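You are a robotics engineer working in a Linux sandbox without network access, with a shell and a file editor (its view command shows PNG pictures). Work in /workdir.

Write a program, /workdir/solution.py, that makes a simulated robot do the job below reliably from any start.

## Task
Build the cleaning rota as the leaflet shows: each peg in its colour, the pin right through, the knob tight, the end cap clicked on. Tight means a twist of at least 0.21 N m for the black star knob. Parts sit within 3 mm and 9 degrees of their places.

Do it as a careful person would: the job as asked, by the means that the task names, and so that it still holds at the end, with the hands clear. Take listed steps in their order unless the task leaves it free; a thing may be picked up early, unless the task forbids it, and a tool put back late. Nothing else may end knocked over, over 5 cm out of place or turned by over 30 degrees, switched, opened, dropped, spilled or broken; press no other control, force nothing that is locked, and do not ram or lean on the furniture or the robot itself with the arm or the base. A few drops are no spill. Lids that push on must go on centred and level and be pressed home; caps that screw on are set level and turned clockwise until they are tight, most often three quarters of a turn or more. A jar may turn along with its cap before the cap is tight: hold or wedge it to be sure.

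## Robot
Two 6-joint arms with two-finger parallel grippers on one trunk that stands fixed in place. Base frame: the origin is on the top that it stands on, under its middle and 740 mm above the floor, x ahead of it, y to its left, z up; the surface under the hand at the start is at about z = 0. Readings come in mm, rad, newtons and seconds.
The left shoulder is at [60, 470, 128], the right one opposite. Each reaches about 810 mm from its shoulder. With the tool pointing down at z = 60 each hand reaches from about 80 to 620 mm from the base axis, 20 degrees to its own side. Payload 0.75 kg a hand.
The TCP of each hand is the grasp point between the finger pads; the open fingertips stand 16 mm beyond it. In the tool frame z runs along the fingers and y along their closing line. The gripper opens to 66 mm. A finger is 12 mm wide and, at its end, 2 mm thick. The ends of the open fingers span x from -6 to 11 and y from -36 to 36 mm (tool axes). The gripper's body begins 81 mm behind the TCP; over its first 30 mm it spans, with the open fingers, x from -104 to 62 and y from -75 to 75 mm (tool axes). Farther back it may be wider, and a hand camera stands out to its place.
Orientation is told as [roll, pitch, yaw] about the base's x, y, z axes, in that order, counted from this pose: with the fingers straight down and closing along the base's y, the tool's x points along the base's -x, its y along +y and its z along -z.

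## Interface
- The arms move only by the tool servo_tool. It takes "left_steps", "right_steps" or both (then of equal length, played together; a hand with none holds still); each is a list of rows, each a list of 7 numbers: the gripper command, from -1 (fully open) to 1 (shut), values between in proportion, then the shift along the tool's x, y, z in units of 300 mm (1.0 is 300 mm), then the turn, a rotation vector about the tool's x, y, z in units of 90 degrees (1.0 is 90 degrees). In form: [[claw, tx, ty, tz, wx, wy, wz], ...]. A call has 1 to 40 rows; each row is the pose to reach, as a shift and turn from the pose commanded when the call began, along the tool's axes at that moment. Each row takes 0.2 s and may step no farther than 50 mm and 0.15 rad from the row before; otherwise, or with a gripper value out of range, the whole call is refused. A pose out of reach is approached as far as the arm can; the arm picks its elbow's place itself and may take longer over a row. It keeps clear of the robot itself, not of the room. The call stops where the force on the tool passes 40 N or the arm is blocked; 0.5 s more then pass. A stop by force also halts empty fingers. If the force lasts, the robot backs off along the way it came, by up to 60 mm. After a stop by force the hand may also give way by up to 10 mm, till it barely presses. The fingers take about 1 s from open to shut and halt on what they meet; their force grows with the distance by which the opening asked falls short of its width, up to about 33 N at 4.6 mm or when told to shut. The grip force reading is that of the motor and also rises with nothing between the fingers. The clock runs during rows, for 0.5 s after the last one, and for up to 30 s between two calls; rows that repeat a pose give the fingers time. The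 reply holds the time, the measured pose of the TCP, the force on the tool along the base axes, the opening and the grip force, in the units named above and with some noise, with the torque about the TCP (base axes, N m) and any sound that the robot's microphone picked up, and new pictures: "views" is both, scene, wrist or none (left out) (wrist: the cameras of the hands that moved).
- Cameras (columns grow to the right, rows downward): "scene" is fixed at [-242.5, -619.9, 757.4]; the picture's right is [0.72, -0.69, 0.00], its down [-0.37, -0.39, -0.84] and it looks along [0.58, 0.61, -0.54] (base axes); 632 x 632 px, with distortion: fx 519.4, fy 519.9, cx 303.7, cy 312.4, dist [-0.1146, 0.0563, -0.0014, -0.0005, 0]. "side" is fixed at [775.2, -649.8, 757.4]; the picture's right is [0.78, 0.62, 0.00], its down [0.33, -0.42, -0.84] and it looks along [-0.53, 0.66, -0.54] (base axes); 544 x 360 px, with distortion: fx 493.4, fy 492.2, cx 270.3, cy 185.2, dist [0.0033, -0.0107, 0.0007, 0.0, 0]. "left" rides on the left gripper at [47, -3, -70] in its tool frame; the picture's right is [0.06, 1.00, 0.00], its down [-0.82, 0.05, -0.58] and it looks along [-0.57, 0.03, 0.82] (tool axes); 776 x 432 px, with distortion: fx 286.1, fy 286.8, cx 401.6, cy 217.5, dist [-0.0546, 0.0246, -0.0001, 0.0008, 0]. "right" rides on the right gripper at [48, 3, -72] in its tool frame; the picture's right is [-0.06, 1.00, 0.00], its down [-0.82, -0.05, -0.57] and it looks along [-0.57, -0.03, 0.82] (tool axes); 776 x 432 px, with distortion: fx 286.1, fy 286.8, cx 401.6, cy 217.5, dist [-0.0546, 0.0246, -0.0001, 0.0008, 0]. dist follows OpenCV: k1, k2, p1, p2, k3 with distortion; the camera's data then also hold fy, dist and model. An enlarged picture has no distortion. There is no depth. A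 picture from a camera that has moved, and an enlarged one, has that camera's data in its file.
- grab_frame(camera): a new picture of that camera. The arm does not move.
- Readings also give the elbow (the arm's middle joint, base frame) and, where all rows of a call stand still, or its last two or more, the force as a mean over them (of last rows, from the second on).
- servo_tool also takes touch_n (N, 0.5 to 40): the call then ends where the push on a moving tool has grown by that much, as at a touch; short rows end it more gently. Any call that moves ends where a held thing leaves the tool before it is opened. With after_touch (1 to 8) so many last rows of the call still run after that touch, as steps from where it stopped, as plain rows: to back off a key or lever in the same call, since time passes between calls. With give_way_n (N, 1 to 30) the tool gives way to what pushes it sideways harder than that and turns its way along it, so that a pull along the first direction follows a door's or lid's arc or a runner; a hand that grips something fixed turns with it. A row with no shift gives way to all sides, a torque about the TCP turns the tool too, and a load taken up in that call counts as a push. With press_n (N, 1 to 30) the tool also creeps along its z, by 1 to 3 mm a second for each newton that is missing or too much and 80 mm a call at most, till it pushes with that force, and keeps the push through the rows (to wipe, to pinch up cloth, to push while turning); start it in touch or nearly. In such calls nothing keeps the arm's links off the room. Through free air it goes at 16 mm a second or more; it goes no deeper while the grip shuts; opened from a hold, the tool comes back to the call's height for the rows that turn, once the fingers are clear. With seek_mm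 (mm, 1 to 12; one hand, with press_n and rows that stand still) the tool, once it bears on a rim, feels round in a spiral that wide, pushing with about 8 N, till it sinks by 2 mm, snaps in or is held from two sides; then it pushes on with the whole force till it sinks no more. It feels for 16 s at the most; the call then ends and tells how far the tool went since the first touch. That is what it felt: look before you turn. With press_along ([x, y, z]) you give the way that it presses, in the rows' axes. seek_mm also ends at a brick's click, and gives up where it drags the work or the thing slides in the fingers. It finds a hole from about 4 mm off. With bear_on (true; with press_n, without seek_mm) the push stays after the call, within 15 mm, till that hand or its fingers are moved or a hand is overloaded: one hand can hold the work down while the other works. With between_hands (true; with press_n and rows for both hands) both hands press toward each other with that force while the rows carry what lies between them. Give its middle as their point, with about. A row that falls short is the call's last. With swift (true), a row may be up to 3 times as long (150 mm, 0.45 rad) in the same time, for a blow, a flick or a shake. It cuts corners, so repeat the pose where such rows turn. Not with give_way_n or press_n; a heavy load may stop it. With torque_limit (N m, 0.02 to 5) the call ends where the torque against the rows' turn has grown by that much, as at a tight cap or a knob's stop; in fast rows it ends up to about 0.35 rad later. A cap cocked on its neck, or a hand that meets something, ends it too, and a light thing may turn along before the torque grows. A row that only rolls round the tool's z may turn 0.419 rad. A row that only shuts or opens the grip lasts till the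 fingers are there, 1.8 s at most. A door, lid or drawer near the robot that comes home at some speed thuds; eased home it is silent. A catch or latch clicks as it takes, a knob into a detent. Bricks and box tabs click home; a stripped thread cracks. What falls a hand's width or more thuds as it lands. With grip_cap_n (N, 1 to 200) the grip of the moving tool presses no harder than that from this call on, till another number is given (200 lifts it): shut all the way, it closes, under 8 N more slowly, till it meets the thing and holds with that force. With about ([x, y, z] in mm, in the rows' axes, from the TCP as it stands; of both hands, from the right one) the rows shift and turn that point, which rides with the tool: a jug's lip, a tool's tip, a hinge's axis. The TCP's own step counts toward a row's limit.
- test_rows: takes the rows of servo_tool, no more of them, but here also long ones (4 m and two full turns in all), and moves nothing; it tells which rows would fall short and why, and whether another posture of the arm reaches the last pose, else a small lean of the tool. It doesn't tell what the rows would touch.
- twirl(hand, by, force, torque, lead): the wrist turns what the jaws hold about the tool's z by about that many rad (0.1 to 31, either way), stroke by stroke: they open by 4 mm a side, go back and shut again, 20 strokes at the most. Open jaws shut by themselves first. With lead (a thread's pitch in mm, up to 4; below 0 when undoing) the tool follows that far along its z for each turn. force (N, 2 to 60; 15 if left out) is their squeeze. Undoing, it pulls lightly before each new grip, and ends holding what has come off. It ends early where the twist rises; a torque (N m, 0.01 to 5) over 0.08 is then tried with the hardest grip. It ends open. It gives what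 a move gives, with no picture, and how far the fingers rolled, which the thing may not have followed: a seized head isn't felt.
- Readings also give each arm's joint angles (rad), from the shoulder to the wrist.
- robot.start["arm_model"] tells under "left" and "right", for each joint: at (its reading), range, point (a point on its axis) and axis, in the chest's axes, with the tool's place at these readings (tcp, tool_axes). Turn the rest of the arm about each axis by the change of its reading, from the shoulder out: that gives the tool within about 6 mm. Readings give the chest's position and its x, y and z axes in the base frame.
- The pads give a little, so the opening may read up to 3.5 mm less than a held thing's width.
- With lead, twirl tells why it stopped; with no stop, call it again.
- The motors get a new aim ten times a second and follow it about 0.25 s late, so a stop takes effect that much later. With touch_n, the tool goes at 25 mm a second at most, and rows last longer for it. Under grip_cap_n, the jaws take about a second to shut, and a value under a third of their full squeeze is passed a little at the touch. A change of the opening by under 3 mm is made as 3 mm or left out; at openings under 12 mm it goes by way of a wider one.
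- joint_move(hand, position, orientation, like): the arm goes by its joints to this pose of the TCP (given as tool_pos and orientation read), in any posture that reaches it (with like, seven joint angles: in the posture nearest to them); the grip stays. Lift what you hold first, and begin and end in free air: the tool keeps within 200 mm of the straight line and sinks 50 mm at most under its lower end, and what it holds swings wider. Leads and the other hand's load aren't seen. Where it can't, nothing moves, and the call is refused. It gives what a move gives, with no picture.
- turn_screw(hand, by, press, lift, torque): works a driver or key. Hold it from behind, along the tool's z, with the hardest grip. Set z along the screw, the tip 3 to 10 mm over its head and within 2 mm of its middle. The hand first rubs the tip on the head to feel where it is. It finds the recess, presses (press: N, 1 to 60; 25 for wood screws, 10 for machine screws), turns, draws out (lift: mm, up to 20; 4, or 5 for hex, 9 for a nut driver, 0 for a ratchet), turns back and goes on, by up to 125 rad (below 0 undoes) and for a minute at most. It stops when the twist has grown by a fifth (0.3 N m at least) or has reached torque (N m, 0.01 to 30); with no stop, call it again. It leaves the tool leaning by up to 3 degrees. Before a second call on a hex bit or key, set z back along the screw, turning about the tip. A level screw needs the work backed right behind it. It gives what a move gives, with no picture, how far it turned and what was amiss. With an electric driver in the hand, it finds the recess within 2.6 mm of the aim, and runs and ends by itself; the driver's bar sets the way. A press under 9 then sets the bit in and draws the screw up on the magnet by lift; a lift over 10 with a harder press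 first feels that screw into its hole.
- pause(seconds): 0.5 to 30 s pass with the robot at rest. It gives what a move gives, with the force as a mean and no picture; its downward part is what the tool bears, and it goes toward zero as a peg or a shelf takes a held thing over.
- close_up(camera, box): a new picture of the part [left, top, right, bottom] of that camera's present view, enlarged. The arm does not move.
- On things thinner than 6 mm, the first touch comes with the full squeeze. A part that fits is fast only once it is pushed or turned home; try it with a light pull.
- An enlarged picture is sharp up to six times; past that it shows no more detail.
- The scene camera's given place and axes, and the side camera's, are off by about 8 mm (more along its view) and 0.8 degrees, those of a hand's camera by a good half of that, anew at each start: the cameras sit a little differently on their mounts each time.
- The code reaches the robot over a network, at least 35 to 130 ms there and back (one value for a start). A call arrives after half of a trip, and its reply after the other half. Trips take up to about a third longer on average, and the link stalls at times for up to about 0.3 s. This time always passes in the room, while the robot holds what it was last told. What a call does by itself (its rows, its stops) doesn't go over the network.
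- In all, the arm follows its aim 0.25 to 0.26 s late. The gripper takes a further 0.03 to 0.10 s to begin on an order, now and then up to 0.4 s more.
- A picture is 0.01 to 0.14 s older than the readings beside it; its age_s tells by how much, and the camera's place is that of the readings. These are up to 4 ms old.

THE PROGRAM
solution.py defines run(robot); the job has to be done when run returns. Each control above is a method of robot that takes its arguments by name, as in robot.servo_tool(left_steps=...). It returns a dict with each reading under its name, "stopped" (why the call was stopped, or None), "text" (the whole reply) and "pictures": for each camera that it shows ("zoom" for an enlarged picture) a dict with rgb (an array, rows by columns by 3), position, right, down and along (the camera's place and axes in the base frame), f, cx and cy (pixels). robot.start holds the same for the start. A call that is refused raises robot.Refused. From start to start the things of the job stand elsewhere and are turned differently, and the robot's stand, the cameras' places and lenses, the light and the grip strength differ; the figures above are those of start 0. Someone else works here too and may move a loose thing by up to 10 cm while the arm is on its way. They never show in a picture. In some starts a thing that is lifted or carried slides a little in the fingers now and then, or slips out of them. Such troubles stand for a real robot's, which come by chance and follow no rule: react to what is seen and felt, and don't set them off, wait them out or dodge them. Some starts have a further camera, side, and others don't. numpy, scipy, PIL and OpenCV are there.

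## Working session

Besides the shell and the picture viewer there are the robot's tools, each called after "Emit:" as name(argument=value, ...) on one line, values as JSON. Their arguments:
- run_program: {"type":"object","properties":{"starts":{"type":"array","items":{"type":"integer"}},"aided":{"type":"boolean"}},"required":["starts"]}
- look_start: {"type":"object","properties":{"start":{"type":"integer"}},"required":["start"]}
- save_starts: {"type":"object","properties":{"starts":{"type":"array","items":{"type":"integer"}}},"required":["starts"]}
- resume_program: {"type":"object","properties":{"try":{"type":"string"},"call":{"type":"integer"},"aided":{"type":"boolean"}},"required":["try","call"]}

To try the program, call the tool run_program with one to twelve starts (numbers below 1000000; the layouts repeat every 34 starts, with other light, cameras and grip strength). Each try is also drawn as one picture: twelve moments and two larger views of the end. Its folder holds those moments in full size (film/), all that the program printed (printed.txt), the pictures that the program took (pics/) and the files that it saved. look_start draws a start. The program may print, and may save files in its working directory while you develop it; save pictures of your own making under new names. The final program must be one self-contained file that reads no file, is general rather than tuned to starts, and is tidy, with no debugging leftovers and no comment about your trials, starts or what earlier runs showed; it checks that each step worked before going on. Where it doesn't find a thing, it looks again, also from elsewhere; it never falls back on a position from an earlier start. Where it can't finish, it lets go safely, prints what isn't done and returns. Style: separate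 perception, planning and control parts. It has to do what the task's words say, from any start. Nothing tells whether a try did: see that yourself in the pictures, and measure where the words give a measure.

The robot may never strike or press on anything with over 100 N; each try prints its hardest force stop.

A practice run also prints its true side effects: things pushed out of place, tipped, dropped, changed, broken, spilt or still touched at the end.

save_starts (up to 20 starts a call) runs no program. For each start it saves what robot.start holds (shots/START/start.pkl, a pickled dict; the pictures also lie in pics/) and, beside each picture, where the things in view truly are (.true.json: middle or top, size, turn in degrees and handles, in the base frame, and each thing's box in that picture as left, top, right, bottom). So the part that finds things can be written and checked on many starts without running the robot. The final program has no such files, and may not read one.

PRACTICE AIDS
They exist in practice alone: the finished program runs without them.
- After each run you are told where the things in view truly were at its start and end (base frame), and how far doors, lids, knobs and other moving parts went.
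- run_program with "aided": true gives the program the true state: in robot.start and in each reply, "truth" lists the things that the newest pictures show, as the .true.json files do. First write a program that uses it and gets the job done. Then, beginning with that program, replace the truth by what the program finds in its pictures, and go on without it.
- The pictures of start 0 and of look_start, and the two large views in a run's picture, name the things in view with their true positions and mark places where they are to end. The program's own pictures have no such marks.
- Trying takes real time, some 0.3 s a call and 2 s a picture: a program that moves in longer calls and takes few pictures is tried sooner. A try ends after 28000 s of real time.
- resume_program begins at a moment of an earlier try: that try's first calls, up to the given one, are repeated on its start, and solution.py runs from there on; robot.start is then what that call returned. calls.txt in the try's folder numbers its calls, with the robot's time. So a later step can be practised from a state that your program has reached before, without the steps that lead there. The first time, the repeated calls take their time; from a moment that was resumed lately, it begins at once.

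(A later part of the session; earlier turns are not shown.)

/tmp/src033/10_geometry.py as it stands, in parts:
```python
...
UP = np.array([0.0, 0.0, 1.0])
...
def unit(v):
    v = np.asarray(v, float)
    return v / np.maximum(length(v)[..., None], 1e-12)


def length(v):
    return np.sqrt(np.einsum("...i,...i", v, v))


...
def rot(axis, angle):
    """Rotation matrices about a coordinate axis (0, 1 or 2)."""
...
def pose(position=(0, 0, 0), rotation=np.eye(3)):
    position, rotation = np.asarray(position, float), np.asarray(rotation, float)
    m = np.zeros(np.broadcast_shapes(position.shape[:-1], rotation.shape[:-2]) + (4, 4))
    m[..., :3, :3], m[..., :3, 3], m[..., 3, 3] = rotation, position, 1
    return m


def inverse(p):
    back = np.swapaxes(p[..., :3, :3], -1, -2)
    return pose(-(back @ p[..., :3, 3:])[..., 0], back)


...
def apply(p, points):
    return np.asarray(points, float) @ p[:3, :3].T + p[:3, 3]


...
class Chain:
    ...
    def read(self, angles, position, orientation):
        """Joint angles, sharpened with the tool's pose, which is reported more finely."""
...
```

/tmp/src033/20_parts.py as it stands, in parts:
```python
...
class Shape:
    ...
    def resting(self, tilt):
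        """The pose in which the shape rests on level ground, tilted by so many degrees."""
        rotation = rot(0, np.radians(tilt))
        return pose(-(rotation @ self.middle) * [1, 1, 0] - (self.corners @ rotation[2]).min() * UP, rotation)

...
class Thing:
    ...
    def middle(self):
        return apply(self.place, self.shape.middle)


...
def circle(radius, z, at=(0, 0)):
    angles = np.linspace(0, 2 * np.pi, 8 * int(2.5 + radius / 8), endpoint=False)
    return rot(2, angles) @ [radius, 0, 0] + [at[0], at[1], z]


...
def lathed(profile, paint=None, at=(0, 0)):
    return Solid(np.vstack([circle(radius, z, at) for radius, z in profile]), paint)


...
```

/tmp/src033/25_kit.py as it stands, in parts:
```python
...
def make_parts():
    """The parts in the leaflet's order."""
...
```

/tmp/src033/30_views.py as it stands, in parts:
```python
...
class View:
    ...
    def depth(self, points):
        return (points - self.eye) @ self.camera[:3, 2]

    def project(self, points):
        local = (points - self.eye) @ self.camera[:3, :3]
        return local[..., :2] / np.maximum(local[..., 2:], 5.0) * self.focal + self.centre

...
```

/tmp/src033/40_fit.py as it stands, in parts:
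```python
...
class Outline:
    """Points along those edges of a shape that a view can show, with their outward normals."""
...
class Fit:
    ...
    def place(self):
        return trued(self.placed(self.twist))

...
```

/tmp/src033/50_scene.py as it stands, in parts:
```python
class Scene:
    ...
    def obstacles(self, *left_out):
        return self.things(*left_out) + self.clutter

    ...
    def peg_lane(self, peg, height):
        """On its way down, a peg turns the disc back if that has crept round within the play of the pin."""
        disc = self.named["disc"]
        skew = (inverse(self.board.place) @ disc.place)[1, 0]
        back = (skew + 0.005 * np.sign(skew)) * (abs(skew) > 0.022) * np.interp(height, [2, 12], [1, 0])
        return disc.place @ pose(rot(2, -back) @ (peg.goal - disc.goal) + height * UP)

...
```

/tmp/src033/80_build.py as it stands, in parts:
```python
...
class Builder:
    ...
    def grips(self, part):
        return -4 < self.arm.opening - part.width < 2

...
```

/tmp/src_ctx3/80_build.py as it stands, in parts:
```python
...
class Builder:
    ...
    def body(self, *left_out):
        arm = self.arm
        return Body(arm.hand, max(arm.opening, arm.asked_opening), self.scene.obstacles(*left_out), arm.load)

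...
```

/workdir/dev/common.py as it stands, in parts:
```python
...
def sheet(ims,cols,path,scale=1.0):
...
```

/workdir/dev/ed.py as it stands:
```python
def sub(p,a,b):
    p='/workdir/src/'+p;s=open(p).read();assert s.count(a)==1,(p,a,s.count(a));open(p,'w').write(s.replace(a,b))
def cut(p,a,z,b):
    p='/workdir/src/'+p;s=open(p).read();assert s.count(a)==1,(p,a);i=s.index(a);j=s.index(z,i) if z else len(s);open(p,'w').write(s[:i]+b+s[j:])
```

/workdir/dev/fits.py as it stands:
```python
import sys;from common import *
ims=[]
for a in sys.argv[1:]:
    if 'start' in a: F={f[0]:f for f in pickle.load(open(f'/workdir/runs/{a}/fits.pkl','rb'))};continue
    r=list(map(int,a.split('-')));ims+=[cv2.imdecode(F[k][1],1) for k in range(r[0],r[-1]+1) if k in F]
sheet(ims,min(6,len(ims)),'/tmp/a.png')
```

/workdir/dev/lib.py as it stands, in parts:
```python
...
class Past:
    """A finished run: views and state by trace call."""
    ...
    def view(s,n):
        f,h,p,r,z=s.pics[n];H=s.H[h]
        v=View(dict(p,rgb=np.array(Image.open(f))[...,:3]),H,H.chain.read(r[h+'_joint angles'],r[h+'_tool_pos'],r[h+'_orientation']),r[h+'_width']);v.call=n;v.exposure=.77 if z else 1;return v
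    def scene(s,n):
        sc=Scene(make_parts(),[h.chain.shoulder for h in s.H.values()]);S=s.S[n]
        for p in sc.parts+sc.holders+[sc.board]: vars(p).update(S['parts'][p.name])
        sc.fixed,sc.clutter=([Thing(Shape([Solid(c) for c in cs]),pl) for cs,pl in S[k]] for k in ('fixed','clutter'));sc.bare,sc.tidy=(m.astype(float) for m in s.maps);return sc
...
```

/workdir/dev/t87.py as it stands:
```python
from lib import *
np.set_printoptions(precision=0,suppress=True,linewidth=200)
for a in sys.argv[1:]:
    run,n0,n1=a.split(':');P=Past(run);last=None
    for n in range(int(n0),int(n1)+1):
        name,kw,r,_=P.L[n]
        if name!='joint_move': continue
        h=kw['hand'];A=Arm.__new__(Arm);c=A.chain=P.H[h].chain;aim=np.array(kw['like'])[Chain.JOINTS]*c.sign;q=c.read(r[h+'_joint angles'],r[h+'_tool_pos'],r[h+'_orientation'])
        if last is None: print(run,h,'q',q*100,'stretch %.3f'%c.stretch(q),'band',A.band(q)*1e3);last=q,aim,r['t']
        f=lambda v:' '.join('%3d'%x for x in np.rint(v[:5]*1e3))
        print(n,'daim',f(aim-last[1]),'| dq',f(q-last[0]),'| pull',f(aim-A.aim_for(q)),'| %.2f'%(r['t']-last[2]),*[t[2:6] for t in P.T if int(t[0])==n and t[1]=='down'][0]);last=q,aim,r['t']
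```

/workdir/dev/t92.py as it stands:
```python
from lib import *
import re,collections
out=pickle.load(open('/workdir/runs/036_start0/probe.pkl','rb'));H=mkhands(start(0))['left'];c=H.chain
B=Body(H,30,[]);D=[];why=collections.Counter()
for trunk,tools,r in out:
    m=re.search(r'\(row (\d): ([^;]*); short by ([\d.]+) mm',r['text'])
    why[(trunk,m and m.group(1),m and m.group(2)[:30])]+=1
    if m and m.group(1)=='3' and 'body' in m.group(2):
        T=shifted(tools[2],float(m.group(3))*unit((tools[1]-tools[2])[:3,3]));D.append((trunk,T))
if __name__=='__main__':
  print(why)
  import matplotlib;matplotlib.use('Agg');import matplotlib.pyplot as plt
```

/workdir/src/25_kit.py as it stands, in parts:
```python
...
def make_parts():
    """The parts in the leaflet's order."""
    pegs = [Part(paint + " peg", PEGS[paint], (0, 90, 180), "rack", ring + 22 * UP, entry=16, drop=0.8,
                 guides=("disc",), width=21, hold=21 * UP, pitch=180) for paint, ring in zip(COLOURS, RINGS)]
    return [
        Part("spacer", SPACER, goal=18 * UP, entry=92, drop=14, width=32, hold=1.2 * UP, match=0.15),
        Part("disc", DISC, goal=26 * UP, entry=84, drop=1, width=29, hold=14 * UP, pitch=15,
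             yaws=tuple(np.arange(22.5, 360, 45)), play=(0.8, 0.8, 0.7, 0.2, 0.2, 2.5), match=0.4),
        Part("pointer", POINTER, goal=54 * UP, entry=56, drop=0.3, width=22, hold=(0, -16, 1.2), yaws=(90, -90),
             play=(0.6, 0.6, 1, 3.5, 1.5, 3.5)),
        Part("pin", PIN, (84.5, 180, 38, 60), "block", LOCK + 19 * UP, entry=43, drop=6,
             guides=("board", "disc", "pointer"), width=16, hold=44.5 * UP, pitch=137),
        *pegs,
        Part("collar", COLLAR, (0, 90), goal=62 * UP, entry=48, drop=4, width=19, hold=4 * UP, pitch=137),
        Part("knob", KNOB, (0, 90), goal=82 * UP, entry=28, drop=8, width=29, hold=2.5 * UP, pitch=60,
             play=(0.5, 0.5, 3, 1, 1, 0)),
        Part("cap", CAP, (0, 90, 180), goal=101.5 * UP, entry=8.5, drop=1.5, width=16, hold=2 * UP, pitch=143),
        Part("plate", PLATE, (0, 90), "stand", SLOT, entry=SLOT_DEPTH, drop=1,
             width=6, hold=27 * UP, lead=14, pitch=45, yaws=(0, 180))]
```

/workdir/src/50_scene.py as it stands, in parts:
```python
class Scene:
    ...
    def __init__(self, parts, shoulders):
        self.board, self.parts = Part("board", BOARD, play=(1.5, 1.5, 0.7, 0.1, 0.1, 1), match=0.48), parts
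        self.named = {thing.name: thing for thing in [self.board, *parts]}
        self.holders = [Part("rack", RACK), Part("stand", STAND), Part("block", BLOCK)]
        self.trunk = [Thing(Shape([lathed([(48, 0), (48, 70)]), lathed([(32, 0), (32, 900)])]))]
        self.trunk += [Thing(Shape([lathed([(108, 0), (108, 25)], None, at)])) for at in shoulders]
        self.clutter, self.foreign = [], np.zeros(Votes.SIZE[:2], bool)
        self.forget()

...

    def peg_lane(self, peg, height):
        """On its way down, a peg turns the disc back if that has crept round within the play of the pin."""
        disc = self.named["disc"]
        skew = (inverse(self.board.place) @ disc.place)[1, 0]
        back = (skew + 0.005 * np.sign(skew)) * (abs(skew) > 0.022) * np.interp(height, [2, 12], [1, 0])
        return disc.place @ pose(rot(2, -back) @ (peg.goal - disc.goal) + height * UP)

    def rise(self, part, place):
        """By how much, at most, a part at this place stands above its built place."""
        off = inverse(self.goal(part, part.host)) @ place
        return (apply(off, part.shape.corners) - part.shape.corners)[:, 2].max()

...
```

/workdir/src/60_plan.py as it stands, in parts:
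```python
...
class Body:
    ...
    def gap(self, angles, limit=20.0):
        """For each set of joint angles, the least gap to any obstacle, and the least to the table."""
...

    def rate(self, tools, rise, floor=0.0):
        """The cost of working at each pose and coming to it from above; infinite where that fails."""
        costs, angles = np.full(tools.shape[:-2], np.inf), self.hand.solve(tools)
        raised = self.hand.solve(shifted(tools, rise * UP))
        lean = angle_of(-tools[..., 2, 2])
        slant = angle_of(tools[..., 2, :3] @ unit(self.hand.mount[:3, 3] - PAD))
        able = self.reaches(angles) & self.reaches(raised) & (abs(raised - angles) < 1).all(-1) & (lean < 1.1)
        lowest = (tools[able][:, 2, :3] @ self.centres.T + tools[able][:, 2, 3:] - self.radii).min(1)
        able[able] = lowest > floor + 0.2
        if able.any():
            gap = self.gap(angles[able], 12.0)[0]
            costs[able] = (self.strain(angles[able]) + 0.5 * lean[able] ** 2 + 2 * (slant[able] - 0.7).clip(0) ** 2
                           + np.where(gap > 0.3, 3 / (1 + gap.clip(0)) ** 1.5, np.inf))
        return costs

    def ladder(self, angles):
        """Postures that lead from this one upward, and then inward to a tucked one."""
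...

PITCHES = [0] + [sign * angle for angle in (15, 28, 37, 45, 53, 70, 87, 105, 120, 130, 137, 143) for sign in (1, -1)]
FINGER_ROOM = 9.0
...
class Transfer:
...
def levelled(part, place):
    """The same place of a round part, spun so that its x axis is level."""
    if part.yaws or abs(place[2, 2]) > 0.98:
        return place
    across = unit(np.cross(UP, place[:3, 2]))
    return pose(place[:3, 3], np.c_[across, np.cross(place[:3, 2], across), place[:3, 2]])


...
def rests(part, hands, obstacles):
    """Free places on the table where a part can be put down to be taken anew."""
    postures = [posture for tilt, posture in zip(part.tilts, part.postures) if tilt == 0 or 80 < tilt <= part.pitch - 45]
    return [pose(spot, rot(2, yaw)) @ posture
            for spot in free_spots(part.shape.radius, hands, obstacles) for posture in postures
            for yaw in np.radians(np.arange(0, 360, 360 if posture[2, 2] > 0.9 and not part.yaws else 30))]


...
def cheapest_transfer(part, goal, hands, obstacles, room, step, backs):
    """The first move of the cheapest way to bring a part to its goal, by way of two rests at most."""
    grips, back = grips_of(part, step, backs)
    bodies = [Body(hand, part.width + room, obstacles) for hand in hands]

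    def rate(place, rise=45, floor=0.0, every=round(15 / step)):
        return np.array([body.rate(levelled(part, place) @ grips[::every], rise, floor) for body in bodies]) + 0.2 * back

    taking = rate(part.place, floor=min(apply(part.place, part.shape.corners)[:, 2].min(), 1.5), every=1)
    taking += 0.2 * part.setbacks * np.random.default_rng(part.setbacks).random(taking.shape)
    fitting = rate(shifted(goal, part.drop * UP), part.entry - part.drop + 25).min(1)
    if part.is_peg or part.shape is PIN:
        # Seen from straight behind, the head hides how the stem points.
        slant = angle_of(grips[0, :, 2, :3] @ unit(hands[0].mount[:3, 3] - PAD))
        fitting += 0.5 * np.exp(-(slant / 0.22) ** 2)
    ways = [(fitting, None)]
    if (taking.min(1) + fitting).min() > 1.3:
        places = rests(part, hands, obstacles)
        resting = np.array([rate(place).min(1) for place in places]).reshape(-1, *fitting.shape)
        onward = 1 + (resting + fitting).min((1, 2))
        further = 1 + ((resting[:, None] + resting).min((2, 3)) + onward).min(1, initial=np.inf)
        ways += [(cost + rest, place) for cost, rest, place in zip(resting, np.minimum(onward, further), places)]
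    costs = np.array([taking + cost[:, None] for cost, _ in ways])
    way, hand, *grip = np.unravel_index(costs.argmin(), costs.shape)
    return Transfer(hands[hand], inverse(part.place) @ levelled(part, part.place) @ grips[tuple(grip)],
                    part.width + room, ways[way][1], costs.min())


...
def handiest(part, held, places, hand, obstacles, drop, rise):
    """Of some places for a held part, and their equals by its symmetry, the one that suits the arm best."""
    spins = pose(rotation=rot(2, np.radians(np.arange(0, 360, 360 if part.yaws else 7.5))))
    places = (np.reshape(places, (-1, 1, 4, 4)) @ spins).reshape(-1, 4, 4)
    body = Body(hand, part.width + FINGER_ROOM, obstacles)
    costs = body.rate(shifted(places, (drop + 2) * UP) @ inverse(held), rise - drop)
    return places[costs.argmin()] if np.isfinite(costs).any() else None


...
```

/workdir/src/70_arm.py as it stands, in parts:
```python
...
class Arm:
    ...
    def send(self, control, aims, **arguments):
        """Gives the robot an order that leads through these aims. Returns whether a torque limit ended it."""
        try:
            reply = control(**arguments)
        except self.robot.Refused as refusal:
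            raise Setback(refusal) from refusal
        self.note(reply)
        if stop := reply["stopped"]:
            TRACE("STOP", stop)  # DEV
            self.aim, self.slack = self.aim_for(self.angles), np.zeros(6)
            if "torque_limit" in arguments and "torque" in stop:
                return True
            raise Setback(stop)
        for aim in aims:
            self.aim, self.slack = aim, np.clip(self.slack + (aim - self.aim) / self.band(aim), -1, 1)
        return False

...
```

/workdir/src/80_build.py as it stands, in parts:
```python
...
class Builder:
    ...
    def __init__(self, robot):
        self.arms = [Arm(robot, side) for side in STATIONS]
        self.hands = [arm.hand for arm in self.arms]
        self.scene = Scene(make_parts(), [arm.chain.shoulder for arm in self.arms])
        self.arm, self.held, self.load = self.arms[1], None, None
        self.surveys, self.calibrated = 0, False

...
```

```bash
cd /workdir/dev; sed -i '/matplotlib/d' t92.py; cat >> t92.py <<'E'
  from scipy.optimize import minimize
  for trunk in (False,True):
    T=np.array([t for k,t in D if k==trunk]);o=np.zeros(3) if trunk else c.shoulder*[1,1,0]
    C=B.centres@T[:,:3,:3].transpose(0,2,1)+T[:,None,:3,3]-o;rad=B.radii
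    w=T[:,:3,3]-o;L=np.linspace(w-135*T[:,:3,2],w-c.hand*T[:,:3,2],6,axis=1);C=np.hstack([C,L]);rad=np.r_[rad,[40]*6]
    rho,z=length(C[...,:2]),C[...,2]
    cyl=lambda R,Hh:(np.where((rho>R)|(z>Hh),np.hypot((rho-R).clip(0),(z-Hh).clip(0)),np.maximum(rho-R,z-Hh))-rad).min(1)
    print('trunk',trunk,len(T),'tcp r',np.percentile(length(w[:,:2]),[0,10,50,90,100]))
    def f(p): return np.min([cyl(*p[i:i+2]) for i in range(0,len(p),2)],0)
    def loss(p): e=f(p);return np.mean(np.where(e>0,9*e,-e))
    print(' now',np.percentile(f([48,70,32,900] if trunk else [108,25]),[0,10,50,90,100]))
    for p0 in ([70,300],[108,25,70,200],[120,40,80,150],[110,30,70,150,40,400]):
        p=minimize(loss,p0,method='Nelder-Mead').x;print(' ',p,np.percentile(f(p),[0,10,50,90,97,100]))
E
python3 t92.py
```

```text
Counter({(False, '3', "the arm would meet the robot's"): 354, (True, '3', "the arm would meet the robot's"): 80, (False, '1', 'joint 6 at its end (1 is at th'): 40, (True, '1', 'joint 6 at its end (1 is at th'): 16, (False, '3', 'joint 6 at its end (1 is at th'): 5, (True, '2', "the arm would meet the robot's"): 2, (True, '3', 'joint 6 at its end (1 is at th'): 2, (False, '2', 'joint 6 at its end (1 is at th'): 1})
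trunk False 354 tcp r [118.  134.  155.  194.7 245. ]
 now [-4.41  7.21 22.93 36.09 54.53]
  [115.43  82.42] [-20.61 -11.45  -5.12  -0.07   1.97   9.83]
  [183.72   1.92 114.57  82.73] [-19.76 -10.85  -4.79  -0.3    2.12   4.69]
  [117.32  48.1  112.98  85.73] [-18.16 -11.82  -4.21  -0.     2.54   7.44]
  [227.84   1.46 114.4   82.38  42.38 463.26] [-19.58 -10.62  -4.58  -0.11   2.25   4.87]
trunk True 80 tcp r [ 64.   72.   86.  125.5 197. ]
 now [-38.13 -25.68 -12.08   2.56  13.48]
  [ 50.31 342.19] [-56.45 -44.   -28.44   0.     3.75   7.3 ]
  [ 98.31  21.39  28.71 190.23] [-28.21 -22.39 -12.24  -0.     2.35  16.54]
  [131.24  20.42  47.69  74.13] [-24.42 -19.46  -8.23  -0.     3.18   6.27]
  [101.15  11.33  61.48  45.44  18.48 780.04] [-24.61 -13.7   -6.85  -0.     1.53  15.47]
```

```bash
cd /workdir/dev; cat ed.py; cat > /tmp/e.py <<'E'
from ed import *
sub('50_scene','lathed([(108, 0), (108, 25)], None, at)','lathed([(117, 0), (117, 86)], None, at)')
sub('80_build','self.arm, self.held, self.load = self.arms[1], None, None','self.arm, self.held, self.load = self.arms[0], None, None')
sub('70_arm','''        if stop := reply["stopped"]:''','''        if stop := reply["stopped"] or "the arm fell short" * ("out of reach" in reply["text"]):''')
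E
PYTHONPATH=. python3 /tmp/e.py; grep -n "SETBACK\|WHITE\|found" ../runs/033_start29/trace.txt | cut -d: -f2 | cut -c1-130; python3 ev.py 033_start29 | cut -c1-200 | head -20
```

```text
def sub(p,a,b):
    p='/workdir/src/'+p;s=open(p).read();assert s.count(a)==1,(p,a,s.count(a));open(p,'w').write(s.replace(a,b))
def cut(p,a,z,b):
    p='/workdir/src/'+p;s=open(p).read();assert s.count(a)==1,(p,a);i=s.index(a);j=s.index(z,i) if z else len(s);open(p,'w').write(s[:i]+b+s[j:])
50 found spa 0.73 dis 0.69 poi 0.64 pin 0.49 red 0.79 ora 0.74 yel 0.72 gre 0.78 blu 1.08 pur 0.77 bla 0.67 whi 0.66 col 0.64 kno 
97 SETBACK disc stopped in row 4 (left hand)
157 found dis 0.68 poi 0.67 pin 0.51 red 0.79 ora 0.72 yel 0.73 gre 0.78 blu 1.08 pur 0.78 bla 0.70 whi 0.65 col 0.66 kno 0.84 cap
314 WHITE PEG right -137.0 4.4 relay t487 cpu74
316 SETBACK white peg it is not where it was
375 found red 0.79 ora 0.77 yel 0.73 gre 0.78 blu 1.06 pur 0.79 bla 0.67 whi 0.67 col 0.66 kno 0.80 cap 0.93 pla 0.96
375 SETBACK white peg the fingers cannot get at it
434 found red 0.78 ora 0.73 yel 0.71 gre 0.79 blu 1.05 pur 0.76 bla 0.66 whi 0.66 col 0.65 kno 0.81 cap 0.92 pla 0.99
658 SETBACK white peg the fingers cannot get at it
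719 found whi 0.64 col 0.66 kno 0.86 cap 0.93 pla 0.99
719 SETBACK white peg the fingers cannot get at it
== 033_start29
50 spacer L0 | 87 disc L0
97 STOP stopped in row 4 (left hand): the held thing left the tool; the comman
97 SETBACK disc stopped in row 4 (left hand): the held thing left the tool; th
157 disc L0 | 194 pointer L15 | 230 pin R-105> | 252 pin L53 | 314 white R-137>
316 SETBACK white peg it is not where it was
375 SETBACK white peg the fingers cannot get at it
434 red L-15 | 464 blue L-15 | 494 black L0 | 524 yellow L0 | 554 orange L-15 | 584 purple L53 | 626 green L45
658 SETBACK white peg the fingers cannot get at it
719 SETBACK white peg the fingers cannot get at it
721 END cpu 149 mem 604Traceback (most recent call last):
  File "/tmp/e.py", line 2, in <module>
    sub('50_scene','lathed([(108, 0), (108, 25)], None, at)','lathed([(117, 0), (117, 86)], None, at)')
    ~~~^^^^^^^^^^^^^^^^^^^^^^^^^^^^^^^^^^^^^^^^^^^^^^^^^^^^^^^^^^^^^^^^^^^^^^^^^^^^^^^^^^^^^^^^^^^^^^^^
  File "/workdir/dev/ed.py", line 2, in sub
    p='/workdir/src/'+p;s=open(p).read();assert s.count(a)==1,(p,a,s.count(a));open(p,'w').write(s.replace(a,b))
                          ~~~~^^^
FileNotFoundError: [Errno 2] No such file or directory: '/workdir/src/50_scene'
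```

```bash
cd /workdir/dev; sed -i "s#p='/workdir/src/'+p;#p='/workdir/src/'+p.removesuffix('.py')+'.py';#" ed.py; PYTHONPATH=. python3 /tmp/e.py; cat > t93.py <<'E'
from lib import *
run,n,name=sys.argv[1].split(':');n=int(n);P=Past(run);sc=P.scene(n);part=[p for p in sc.parts if p.name.startswith(name)][0]
print(part.middle,part.place[:3,2],[(t.middle.round(),t.shape.height) for t in sc.clutter if length(t.middle-part.middle)<130])
V=[P.view(k) for k in P.pics if n-62<k<=n]
V=[v for v in V if (abs(v.project(part.middle)-[388,110])<[330,100]).all()]
V.sort(key=lambda v:v.depth(part.middle));ims=[]
for v in V[:3]:
    c=v.project(part.middle);k=420/2/(70*v.focal[0]/v.depth(part.middle))
    im=cv2.warpAffine(v.rgb,np.array([[k,0,210-k*c[0]],[0,k,210-k*c[1]]]),(420,420),flags=cv2.INTER_CUBIC)
    for t in sc.obstacles():
        if length(t.middle-part.middle)<150:
            for p in v.project(Outline(t.shape,t.place,v,[]).points): cv2.circle(im,tuple(int(a) for a in np.rint((p-c)*k+210)),1,(255,0,255) if t is not part else (0,255,255),-1)
    ims.append(im)
sheet(ims,3,'/tmp/a.png')
E
python3 t93.py 033_start29:719:white
```

```text
[ 380.23 -298.32   19.12] [-0. -0. -1.] [(array([ 260., -256.,   32.]), np.float64(64.0)), (array([ 260., -315.,   32.]), np.float64(64.0)), (array([ 261., -339.,   32.]), np.float64(64.0)), (array([ 270., -330.,   32.]), np.float64(64.0)), (array([ 344., -278.,   16.]), np.float64(32.0)), (array([ 345., -400.,   16.]), np.float64(32.0)), (array([ 362., -404.,    8.]), np.float64(16.0)), (array([ 345., -338.,   32.]), np.float64(64.0)), (array([ 440., -387.,   24.]), np.float64(48.0)), (array([ 441., -310.,   32.]), np.float64(64.0)), (array([ 434., -410.,   20.]), np.float64(40.0))]Traceback (most recent call last):
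  File "/workdir/dev/t93.py", line 12, in <module>
    for p in v.project(Outline(t.shape,t.place,v,[]).points): cv2.circle(im,tuple(int(a) for a in np.rint((p-c)*k+210)),1,(255,0,255) if t is not part else (0,255,255),-1)
                       ~~~~~~~^^^^^^^^^^^^^^^^^^^^^^
  File "/workdir/src/40_fit.py", line 11, in __init__
    points, tangents, paints = shape.rims(place, view.project, spacing)
    ^^^^^^^^^^^^^^^^^^^^^^^^
ValueError: not enough values to unpack (expected 3, got 0)
```

View /tmp/a.png

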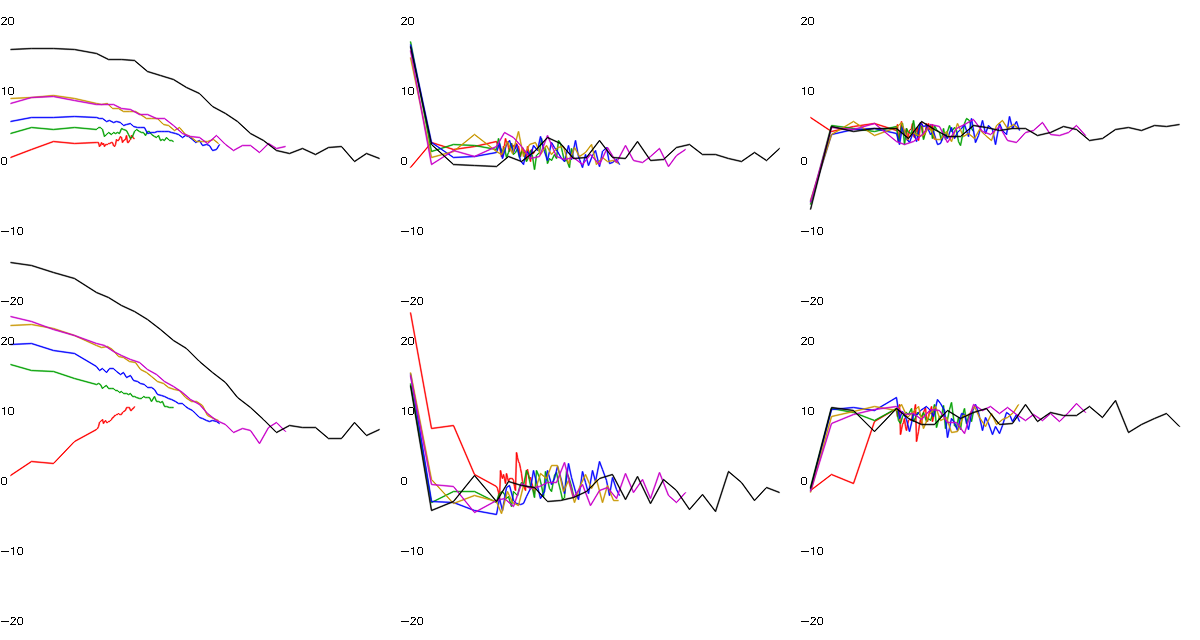

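```bash
cd /workdir/dev; python3 - <<'E'
s=open('t93.py').read()
a=s.index("            for p in v.project(Outline");b=s.index("    ims.append")
s=s[:a]+"""            q=apply(t.place,t.shape.corners);q=q[q[:,2]>q[:,2].max()-2]
            cv2.polylines(im,[cv2.convexHull(np.rint((v.project(q)-c)*k+210).astype(np.int32))],True,(255,0,255) if t is not part else (0,255,255))
"""+s[b:]
s=s.replace("print(part.middle,part.place[:3,2],[(t.middle.round(),t.shape.height) for t in sc.clutter if length(t.middle-part.middle)<130])","print(part.middle,part.place[:3,2])").replace('(70*','(110*')
open('t93.py','w').write(s)
E
python3 t93.py 033_start29:719:white
```

```text
[ 380.23 -298.32   19.12] [-0. -0. -1.]
```

View /tmp/a.png

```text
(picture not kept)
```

```bash
cd /workdir/dev; cat > /tmp/e.py <<'E'
from ed import *
sub('60_plan','''    def rate(self, tools, rise, floor=0.0):
        """The cost of working at each pose and coming to it from above; infinite where that fails."""''','''    def rate(self, tools, rise, floor=0.0, delicate=False):
        """The cost of working at each pose and coming to it from above; infinite where that fails.
        Delicate work needs an upright hand and a well bent arm, since these move most exactly."""''')
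sub('60_plan','''                           + np.where(gap > 0.3, 3 / (1 + gap.clip(0)) ** 1.5, np.inf))
''','''                           + np.where(gap > 0.3, 3 / (1 + gap.clip(0)) ** 1.5, np.inf))
            stretch = self.hand.chain.stretch(angles[able])
            costs[able] += 2 * delicate * (lean[able] ** 2 + ((stretch - 0.79).clip(0) / 0.06) ** 2)
''')
sub('60_plan','''PITCHES = [0] + [sign * angle for angle in (15, 28, 37, 45, 53, 70, 87, 105, 120, 130, 137, 143) for sign in (1, -1)]''',
'''PITCHES = [0, 180, *np.outer([15, 28, 37, 45, 53, 70, 87, 105, 120, 130, 137, 143, 162], [1, -1]).flat]''')
sub('60_plan','''    postures = [posture for tilt, posture in zip(part.tilts, part.postures) if tilt == 0 or 80 < tilt <= part.pitch - 45]''',
'''    postures = [posture for tilt, posture in zip(part.tilts, part.postures)
                if tilt in (0, part.pitch) or 80 < tilt <= part.pitch - 45]''')
sub('60_plan','by way of two rests at most','by way of three rests at most')
sub('60_plan','''    def rate(place, rise=45, floor=0.0, every=round(15 / step)):
        return np.array([body.rate(levelled(part, place) @ grips[::every], rise, floor) for body in bodies]) + 0.2 * back
''','''    def rate(place, rise=45, every=round(15 / step), **options):
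        tools = levelled(part, place) @ grips[::every]
        return np.array([body.rate(tools, rise, **options) for body in bodies]) + 0.2 * back
''')
sub('60_plan','part.entry - part.drop + 25).min(1)','part.entry - part.drop + 25, delicate=part.is_peg).min(1)')
sub('60_plan','''        onward = 1 + (resting + fitting).min((1, 2))
        further = 1 + ((resting[:, None] + resting).min((2, 3)) + onward).min(1, initial=np.inf)
        ways += [(cost + rest, place) for cost, rest, place in zip(resting, np.minimum(onward, further), places)]
''','''        onward, hops = 1 + (resting + fitting).min((1, 2)), 1 + (resting[:, None] + resting).min((2, 3))
        for _ in range(2):
            onward = np.minimum(onward, (hops + onward).min(1, initial=np.inf))
        ways += [(cost + rest, place) for cost, rest, place in zip(resting, onward, places)]
''')
sub('60_plan','@ inverse(held), rise - drop)','@ inverse(held), rise - drop, delicate=part.is_peg and drop > 0)')
sub('25_kit','entry=16, drop=0.8','entry=16, drop=1.4')
cut('50_scene','    def peg_lane','    def rise','''    def peg_lane(self, peg, height):
        """Once in its hole, a peg keeps to the inner side, where rubbing does not rock the disc. On its
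        way down it turns the disc back if that has crept round within the play of the pin."""
        disc = self.named["disc"]
        skew = (inverse(self.board.place) @ disc.place)[1, 0]
        back = (skew + 0.005 * np.sign(skew)) * (abs(skew) > 0.022) * np.interp(height, [2, 12], [1, 0])
        inward = -0.35 * unit(peg.goal * [1, 1, 0]) * (height < peg.entry - 2)
        return disc.place @ pose(rot(2, -back) @ (peg.goal - disc.goal) + inward + height * UP)

''')
E
PYTHONPATH=. python3 /tmp/e.py; grep -B7 "SETBACK knob" ../runs/033_start3/trace.txt | cut -c1-170; grep "SETBACK\|KNOB\|CAP " ../runs/033_start3/trace.txt; sed -n '/SPACER/,/SETBACK spacer/p' ../runs/033_start5/trace.txt | head -32 | cut -c1-130
```

```text
610 STOP stopped in row 9 (left hand): the torque grew by the amount asked; the commanded pose is now the measured one
610   twist 0.6 True 0.8 -0.05 26.9 [0.2 0.3 0.4] [-1.4 -1.1 0] knob 361 347 89 y-153 t0 board 371 349 55 y-78 t0
615   track board  #230 s0.83 v0.22 [-0.4 -0.7 -0.1 0 0 -0.1]
620 STOP stopped in row 4 (left hand): the torque grew by the amount asked; the commanded pose is now the measured one
620   twist 0.5 True -0.0 -0.03 26.7 [0.2 -0.1 -0.2] [-1.9 0.5 0.1] knob 361 347 89 y-154 t0 board 371 349 55 y-78 t0
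626   track knob  #231 s0.58 v0.81 [0.1 -0.2 -0.7 -0.5 0.1 0]
626   hole red peg #232 s0.59 v0.60
626 SETBACK knob it is not right down
--
707 STOP stopped in row 6 (left hand): the torque grew by the amount asked; the commanded pose is now the measured one
707   twist 0.6 True 0.1 0.01 26.7 [-0.7 1.0 -0.6] [3.7 -0.6 1.3] knob 361 347 89 y-165 t0 board 371 349 55 y-78 t0
711   track board  #250 s0.83 v0.26 [0.2 0.1 0.3 0 0 0]
716 STOP stopped in row 4 (left hand): the torque grew by the amount asked; the commanded pose is now the measured one
716   twist 0.5 True 0.1 -0.14 26.7 [-0.3 0.9 -0.4] [4.0 -2.1 1.1] knob 361 346 89 y-165 t0 board 370 349 55 y-78 t0
722   track knob  #251 s0.60 v0.81 [0.1 -0.2 -0.4 0.2 0.2 0]
722   hole red peg #252 s0.56 v0.65
722 SETBACK knob it is not right down
504 KNOB left 0.0 0.2  t724 cpu68
626 SETBACK knob it is not right down
722 SETBACK knob it is not right down
817 CAP left 0.0 0.2  t1329 cpu97
49 SPACER left 0.0 0.2  t108 cpu37
51   track spacer  #1 s0.67 v0.75 [0 0.2 0.1 0 0 0]
56   shut 30.4 [-1.3 -0.3 -0.7] [-0.1 -1.0 0.2]
58   held #2 s0.65 v0.59 [0.4 -0.1 -0.4 -0.1 0.2 0] or #3 s0.65 v0.59 [0.4 -0.1 -0.5 -0.1 0.2 0]
60   held #4 s0.68 v0.59 [-0.2 0 0 0 2.0 0] or #5 s0.69 v0.59 [-0.3 0 0.5 -0.1 4.0 0]
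60   track board  #6 s0.83 v0.39 [0.1 -0.1 0.2 0 -0.1 0]
61   down 104 -0.33 0.10 6.16 0.8
62   down 101 0.23 -0.17 6.23 1.1
63   down 98 0.69 0.28 3.90 2.7
65   held #7 s0.67 v0.59 [-0.1 0 0.2 -0.1 0.3 0] or #8 s0.67 v0.59 [-0.2 0 0.4 -0.1 0.9 0]
65    zoom #9 s0.70 v1.29 [0.1 0 0.1 0.1 -2.9 0]
65   track board  #10 s0.82 v0.38 [-0.1 0.2 -0.1 0 0 -0.1]
66   down 95.5 3.10 -1.44 3.67 -1.8
67   down 93.8 2.93 -1.37 2.09 2.5
68   down 92.9 2.20 -0.95 1.86 2.0
69   down 92.3 1.50 -1.04 1.47 2.8
72   held #11 s0.70 v0.59 [-0.1 0 -0.2 0 2.2 0] or #12 s0.70 v0.59 [-0.2 0 0.2 -0.1 4.3 0]
72   track board  #13 s0.82 v0.39 [0.2 0 -0.1 0 0 0]
73   down 104 -0.24 0.18 6.34 2.6
74   down 101 0.58 -0.49 6.70 0.7
75   down 98 0.14 -0.28 4.33 2.1
77   held #14 s0.66 v0.59 [0 0 0.2 -0.1 0.1 0] or #15 s0.66 v0.59 [-0.1 0 0.3 -0.1 1.7 0]
77    zoom #16 s0.70 v1.29 [0.1 0 0 0 -2.4 0]
77   track board  #17 s0.84 v0.39 [-0.3 0 0.2 0 0 0]
78   down 95.5 2.61 -1.92 3.89 -2.1
79   down 93.8 2.54 -1.86 2.19 1.6
80   down 92.9 2.32 -1.62 1.20 3.8
81   down 92.3 1.64 -0.92 1.61 2.4
84   held #18 s0.68 v0.59 [-0.1 0 -0.1 0 2.2 0] or #19 s0.69 v0.59 [-0.3 0.1 0.3 -0.1 4.3 0]
84   track board  #20 s0.82 v0.39 [0.4 -0.2 0.1 0 0 0]
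85   down 104 0.11 -0.19 6.15 1.2
86   down 101 0.17 -0.44 6.45 1.6
```

```bash
cd /workdir/dev; python3 t87.py 033_start5:61:81; python3 fits.py 033_start5 4 7 9 11 14 16; cat > t94.py <<'E'
from lib import *
import collections
R=collections.defaultdict(list)
for pat in sys.argv[1:]:
  for d in sorted(glob.glob('/workdir/runs/'+pat+'/trace.txt')):
    cur=None
    for t in map(str.split,open(d)):
        if len(t)>4 and t[1].isupper() and t[1] not in('SOUND','STOP','SETBACK','END'):
            name='PEG' if t[2]=='PEG' else t[1];cur=[];R[name].append(cur);e={p.name.split()[-1].upper():p.entry for p in make_parts()}[name]
        if len(t)>2 and t[1]=='down':
            h=float(t[2])
            if abs(h-e-12)<.1: cur.append('-')
            if abs(h-e+1)<.1: cur[-1]='%.1f'%np.hypot(float(t[3]),float(t[4]))
for k,v in R.items(): print(k,*[''.join(c) for c in v if c])
E
python3 t94.py '033*'
```

```text
033_start5 left q [-69.   2. 188.   3. 127.   0.] stretch 0.667 band [ 2. 10.  7.  2.  3.  2.]
61 daim   0   0   0   0   0 | dq   0   0   0   0   0 | pull  -4 -10  10   5  -4 | 0.00 104 -0.33 0.10 6.16
62 daim  -2   3   9   2 -11 | dq  -4  -1  12   7 -14 | pull  -1  -6   7   0  -1 | 0.80 101 0.23 -0.17 6.23
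63 daim   6   4   5  -7  -8 | dq   1   0   3  -5  -4 | pull   4  -2  10  -2  -6 | 0.80 98 0.69 0.28 3.90
66 daim   2  32 -31  -1  44 | dq   0  19 -16   0  37 | pull   5  11  -6  -3   2 | 2.10 95.5 3.10 -1.44 3.67
67 daim   2   2   4   0  -5 | dq   0   2  -1   0   1 | pull   7  11  -1  -3  -5 | 0.70 93.8 2.93 -1.37 2.09
68 daim   1   1   2   0  -3 | dq   1   2   0   0  -4 | pull   8  10   2  -3  -5 | 0.80 92.9 2.20 -0.95 1.86
69 daim   1   1   1   0  -2 | dq   1   1   0   0  -2 | pull   7  11   3  -3  -4 | 0.80 92.3 1.50 -1.04 1.47
73 daim  -6 -37   3   2  -5 | dq   0 -16  -4   0  -5 | pull   1 -10  10  -2  -5 | 4.60 104 -0.24 0.18 6.34
74 daim   0   2  10  -1 -12 | dq   0   0  12   0 -13 | pull   1  -8   7  -2  -3 | 0.80 101 0.58 -0.49 6.70
75 daim   0   3   5   0  -9 | dq   0  -1   4   0  -7 | pull   1  -3   9  -3  -5 | 0.70 98 0.14 -0.28 4.33
78 daim   3  28 -27  -3  39 | dq   0  13 -10   0  29 | pull   4  12  -8  -5   4 | 2.00 95.5 2.61 -1.92 3.89
79 daim   1   2   4   0  -5 | dq   0   0   0   0   0 | pull   4  13  -4  -5  -1 | 0.80 93.8 2.54 -1.86 2.19
80 daim   0   1   3   0  -4 | dq   0   0   0   0  -1 | pull   5  14  -1  -5  -4 | 0.80 92.9 2.32 -1.62 1.20
81 daim   0   1   2   0  -3 | dq   0   3   0   0  -5 | pull   5  12   1  -5  -2 | 0.70 92.3 1.64 -0.92 1.61
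SPACER -0.2 0.3 0.6 0.2 -------- 0.5 0.4 0.6
DISC 0.1 0.4 0.2 0.4 -0.2 0.1 0.30.30.2
POINTER 0.6 0.4 0.4 0.3 -0.3 0.1 0.3
PIN -0.6 0.4 0.4-0.6 0.10.6 -0.7 0.3 --0.0
PEG -------0.2 0.8-0.5 0.1 0.7 0.4 0.1 0.5 -0.2 0.4 0.3 -0.6 0.6 0.4 0.7 0.2 0.1 -0.8 0.4 0.7 0.6 0.7 0.3 0.4 -0.4 0.6 0.3 0.5 0.4 0.4 0.3 0.4 0.5 0.3 0.3 0.6 -0.3 0.3 0.4 0.7 0.2 0.5 -0.2 0.7 -0.4 -0.5 0.6 -1.1 0.2 0.4 0.2 0.2 0.5 0.4 0.4 0.2 0.2 0.4 0.4 0.3
COLLAR 0.5 0.4 0.2 0.6
KNOB 0.1 0.4 0.5 0.40.30.70.4
CAP 0.4 0.4 0.2 0.4
PLATE 0.3 0.1 -1.1 0.4
```

View /tmp/a.png

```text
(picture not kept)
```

```bash
cd /workdir/dev; cat t75.py; sed -n '/^class HandModel/,/^class View/p' ../src/30_views.py
```

```text
from t74 import *
import t74
def ahead(s,point,tool,k,P):
    goal=H.solve(tool);m0=P['m0']*1e-3;b=s.band(s.angles);target=apply(tool,point)
    turn=k<P['kt'] and length(vector_of(tool[:3,:3]@s.tool[:3,:3].T))>P['tol']
    if not turn: tool=shifted(s.tool,target-apply(s.tool,point));goal=H.solve(tool)
    slack=np.clip((H.solve(shifted(tool,-P['la']*UP))-s.angles)/m0,-1,1);aim=s.aim_for(goal,slack)+s.lack
    if not turn:
        o=c.forward(aim);R=c.forward(s.aim)[:3,:3];aim=c.solve(pose(apply(o,point)-R@point,R))
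    pull=aim-s.lack-s.aim_for(s.angles);rest=s.angles+pull-np.clip(pull,-b,b)
    q=s.angles;s.move(aim)
    if P['per']==2: rest=np.where(abs(H.solve(shifted(tool,-UP))-goal)<1e-4,goal,rest)
    if P['per']==3: rest=goal
    if P['per']==1:
        w=np.clip(np.maximum(abs(rest-q),abs(s.angles-q))/m0,0,1);s.lack+=(rest-s.angles)*np.maximum(P['lo'],1/(1+P['r']*s.n));s.n+=w
    else: s.lack+=(rest-s.angles)*max(P['lo'],1/(1+P['r']*s.glides));s.glides+=1
def plain(s,point,tool,k,P):
    # constant orientation, integrator, waist by model
    target=apply(tool,point);goal=H.solve(tool)
    if k<P['kt']:
        slack=np.clip((H.solve(shifted(tool,-P['la']*UP))-s.angles)/1.2e-3,-1,1);s.move(s.aim_for(goal,slack)+s.lack);s.lack+=(goal-s.angles)*(1,.5,.3,.3)[k];s.cart=apply(c.forward(s.aim_for(goal,np.r_[0,slack[1:]])+s.lack),point)-target;return
    R=c.forward(s.aim)[:3,:3];t=rot(2,s.angles[0])[:,1];miss=(target-apply(s.tool,point))@t;r=length((target-c.shoulder)[:2])
    s.move(c.solve(pose(target+s.cart+t*np.clip(miss/P['w'],-1,1)*2.2e-3*r-R@point,R)))
    s.cart+=(target-apply(s.tool,point))*max(P['lo'],1/(P['n0']+P['r']*s.glides));s.glides+=1
P0=dict(m0=1.2,kt=4,tol=.008,per=0,lo=.15,r=.7,la=8,w=.5,n0=1.5)
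if __name__=='__main__':
    for v in [{},dict(kt=99,tol=0),dict(kt=99,tol=0,per=3),dict(la=3),dict(la=20),dict(per=1),dict(per=2),dict(per=3),dict(m0=.6),dict(tol=0,kt=2),dict(lo=.3)]: print(v,trial(lambda s,*a:ahead(s,*a,{**P0,**v}),hs))
    for v in [dict(kt=1),dict(kt=2),dict(kt=2,lo=.3),dict(kt=2,w=.3),dict(kt=2,n0=1)]: print('plain',v,trial(lambda s,*a:plain(s,*a,{**P0,**v}),hs))
class HandModel:
    """Where a hand and its camera truly are for given joint readings."""

    SPREAD = np.r_[np.radians([1, 0.5, 0.5, 2.5, 1.5, 2.5]), np.radians([0, 0.02, 0.05, 0.1, 0.1, 0]),
                   3, 3, 6, np.radians([0.35, 0.35, 0.35]), 2, 2, 1, np.radians([0.4, 0.4, 0])]

    def __init__(self, chain, mount):
        self.chain, self.given_mount = chain, mount
        self.adjust(np.zeros(len(self.SPREAD)))

    def adjust(self, errors):
        """Takes the errors of joints, sag, camera mount and arm base, in units of SPREAD."""
        self.errors = errors
        self.offset, self.sag, shift, turn, slide, lean = np.split(errors * self.SPREAD, [6, 12, 15, 18, 21])
        self.mount = self.given_mount @ pose(shift, rot_of(turn))
        self.base = turned(pose(slide), rot_of(lean), self.chain.shoulder)

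    def tool(self, angles):
        return self.base @ self.chain.forward(angles + self.offset + self.sag * self.chain.load(angles))

    def camera(self, angles):
        return self.tool(angles) @ self.mount

    def as_read(self, shift):
        """A true shift, in the axes that the readings are given in."""
        return shift @ self.base[:3, :3] @ rot(2, self.offset[0])

    def solve(self, tool):
        angles = self.chain.solve(inverse(self.base) @ tool) - self.offset
        return angles - self.sag * self.chain.load(angles)


class View:
```

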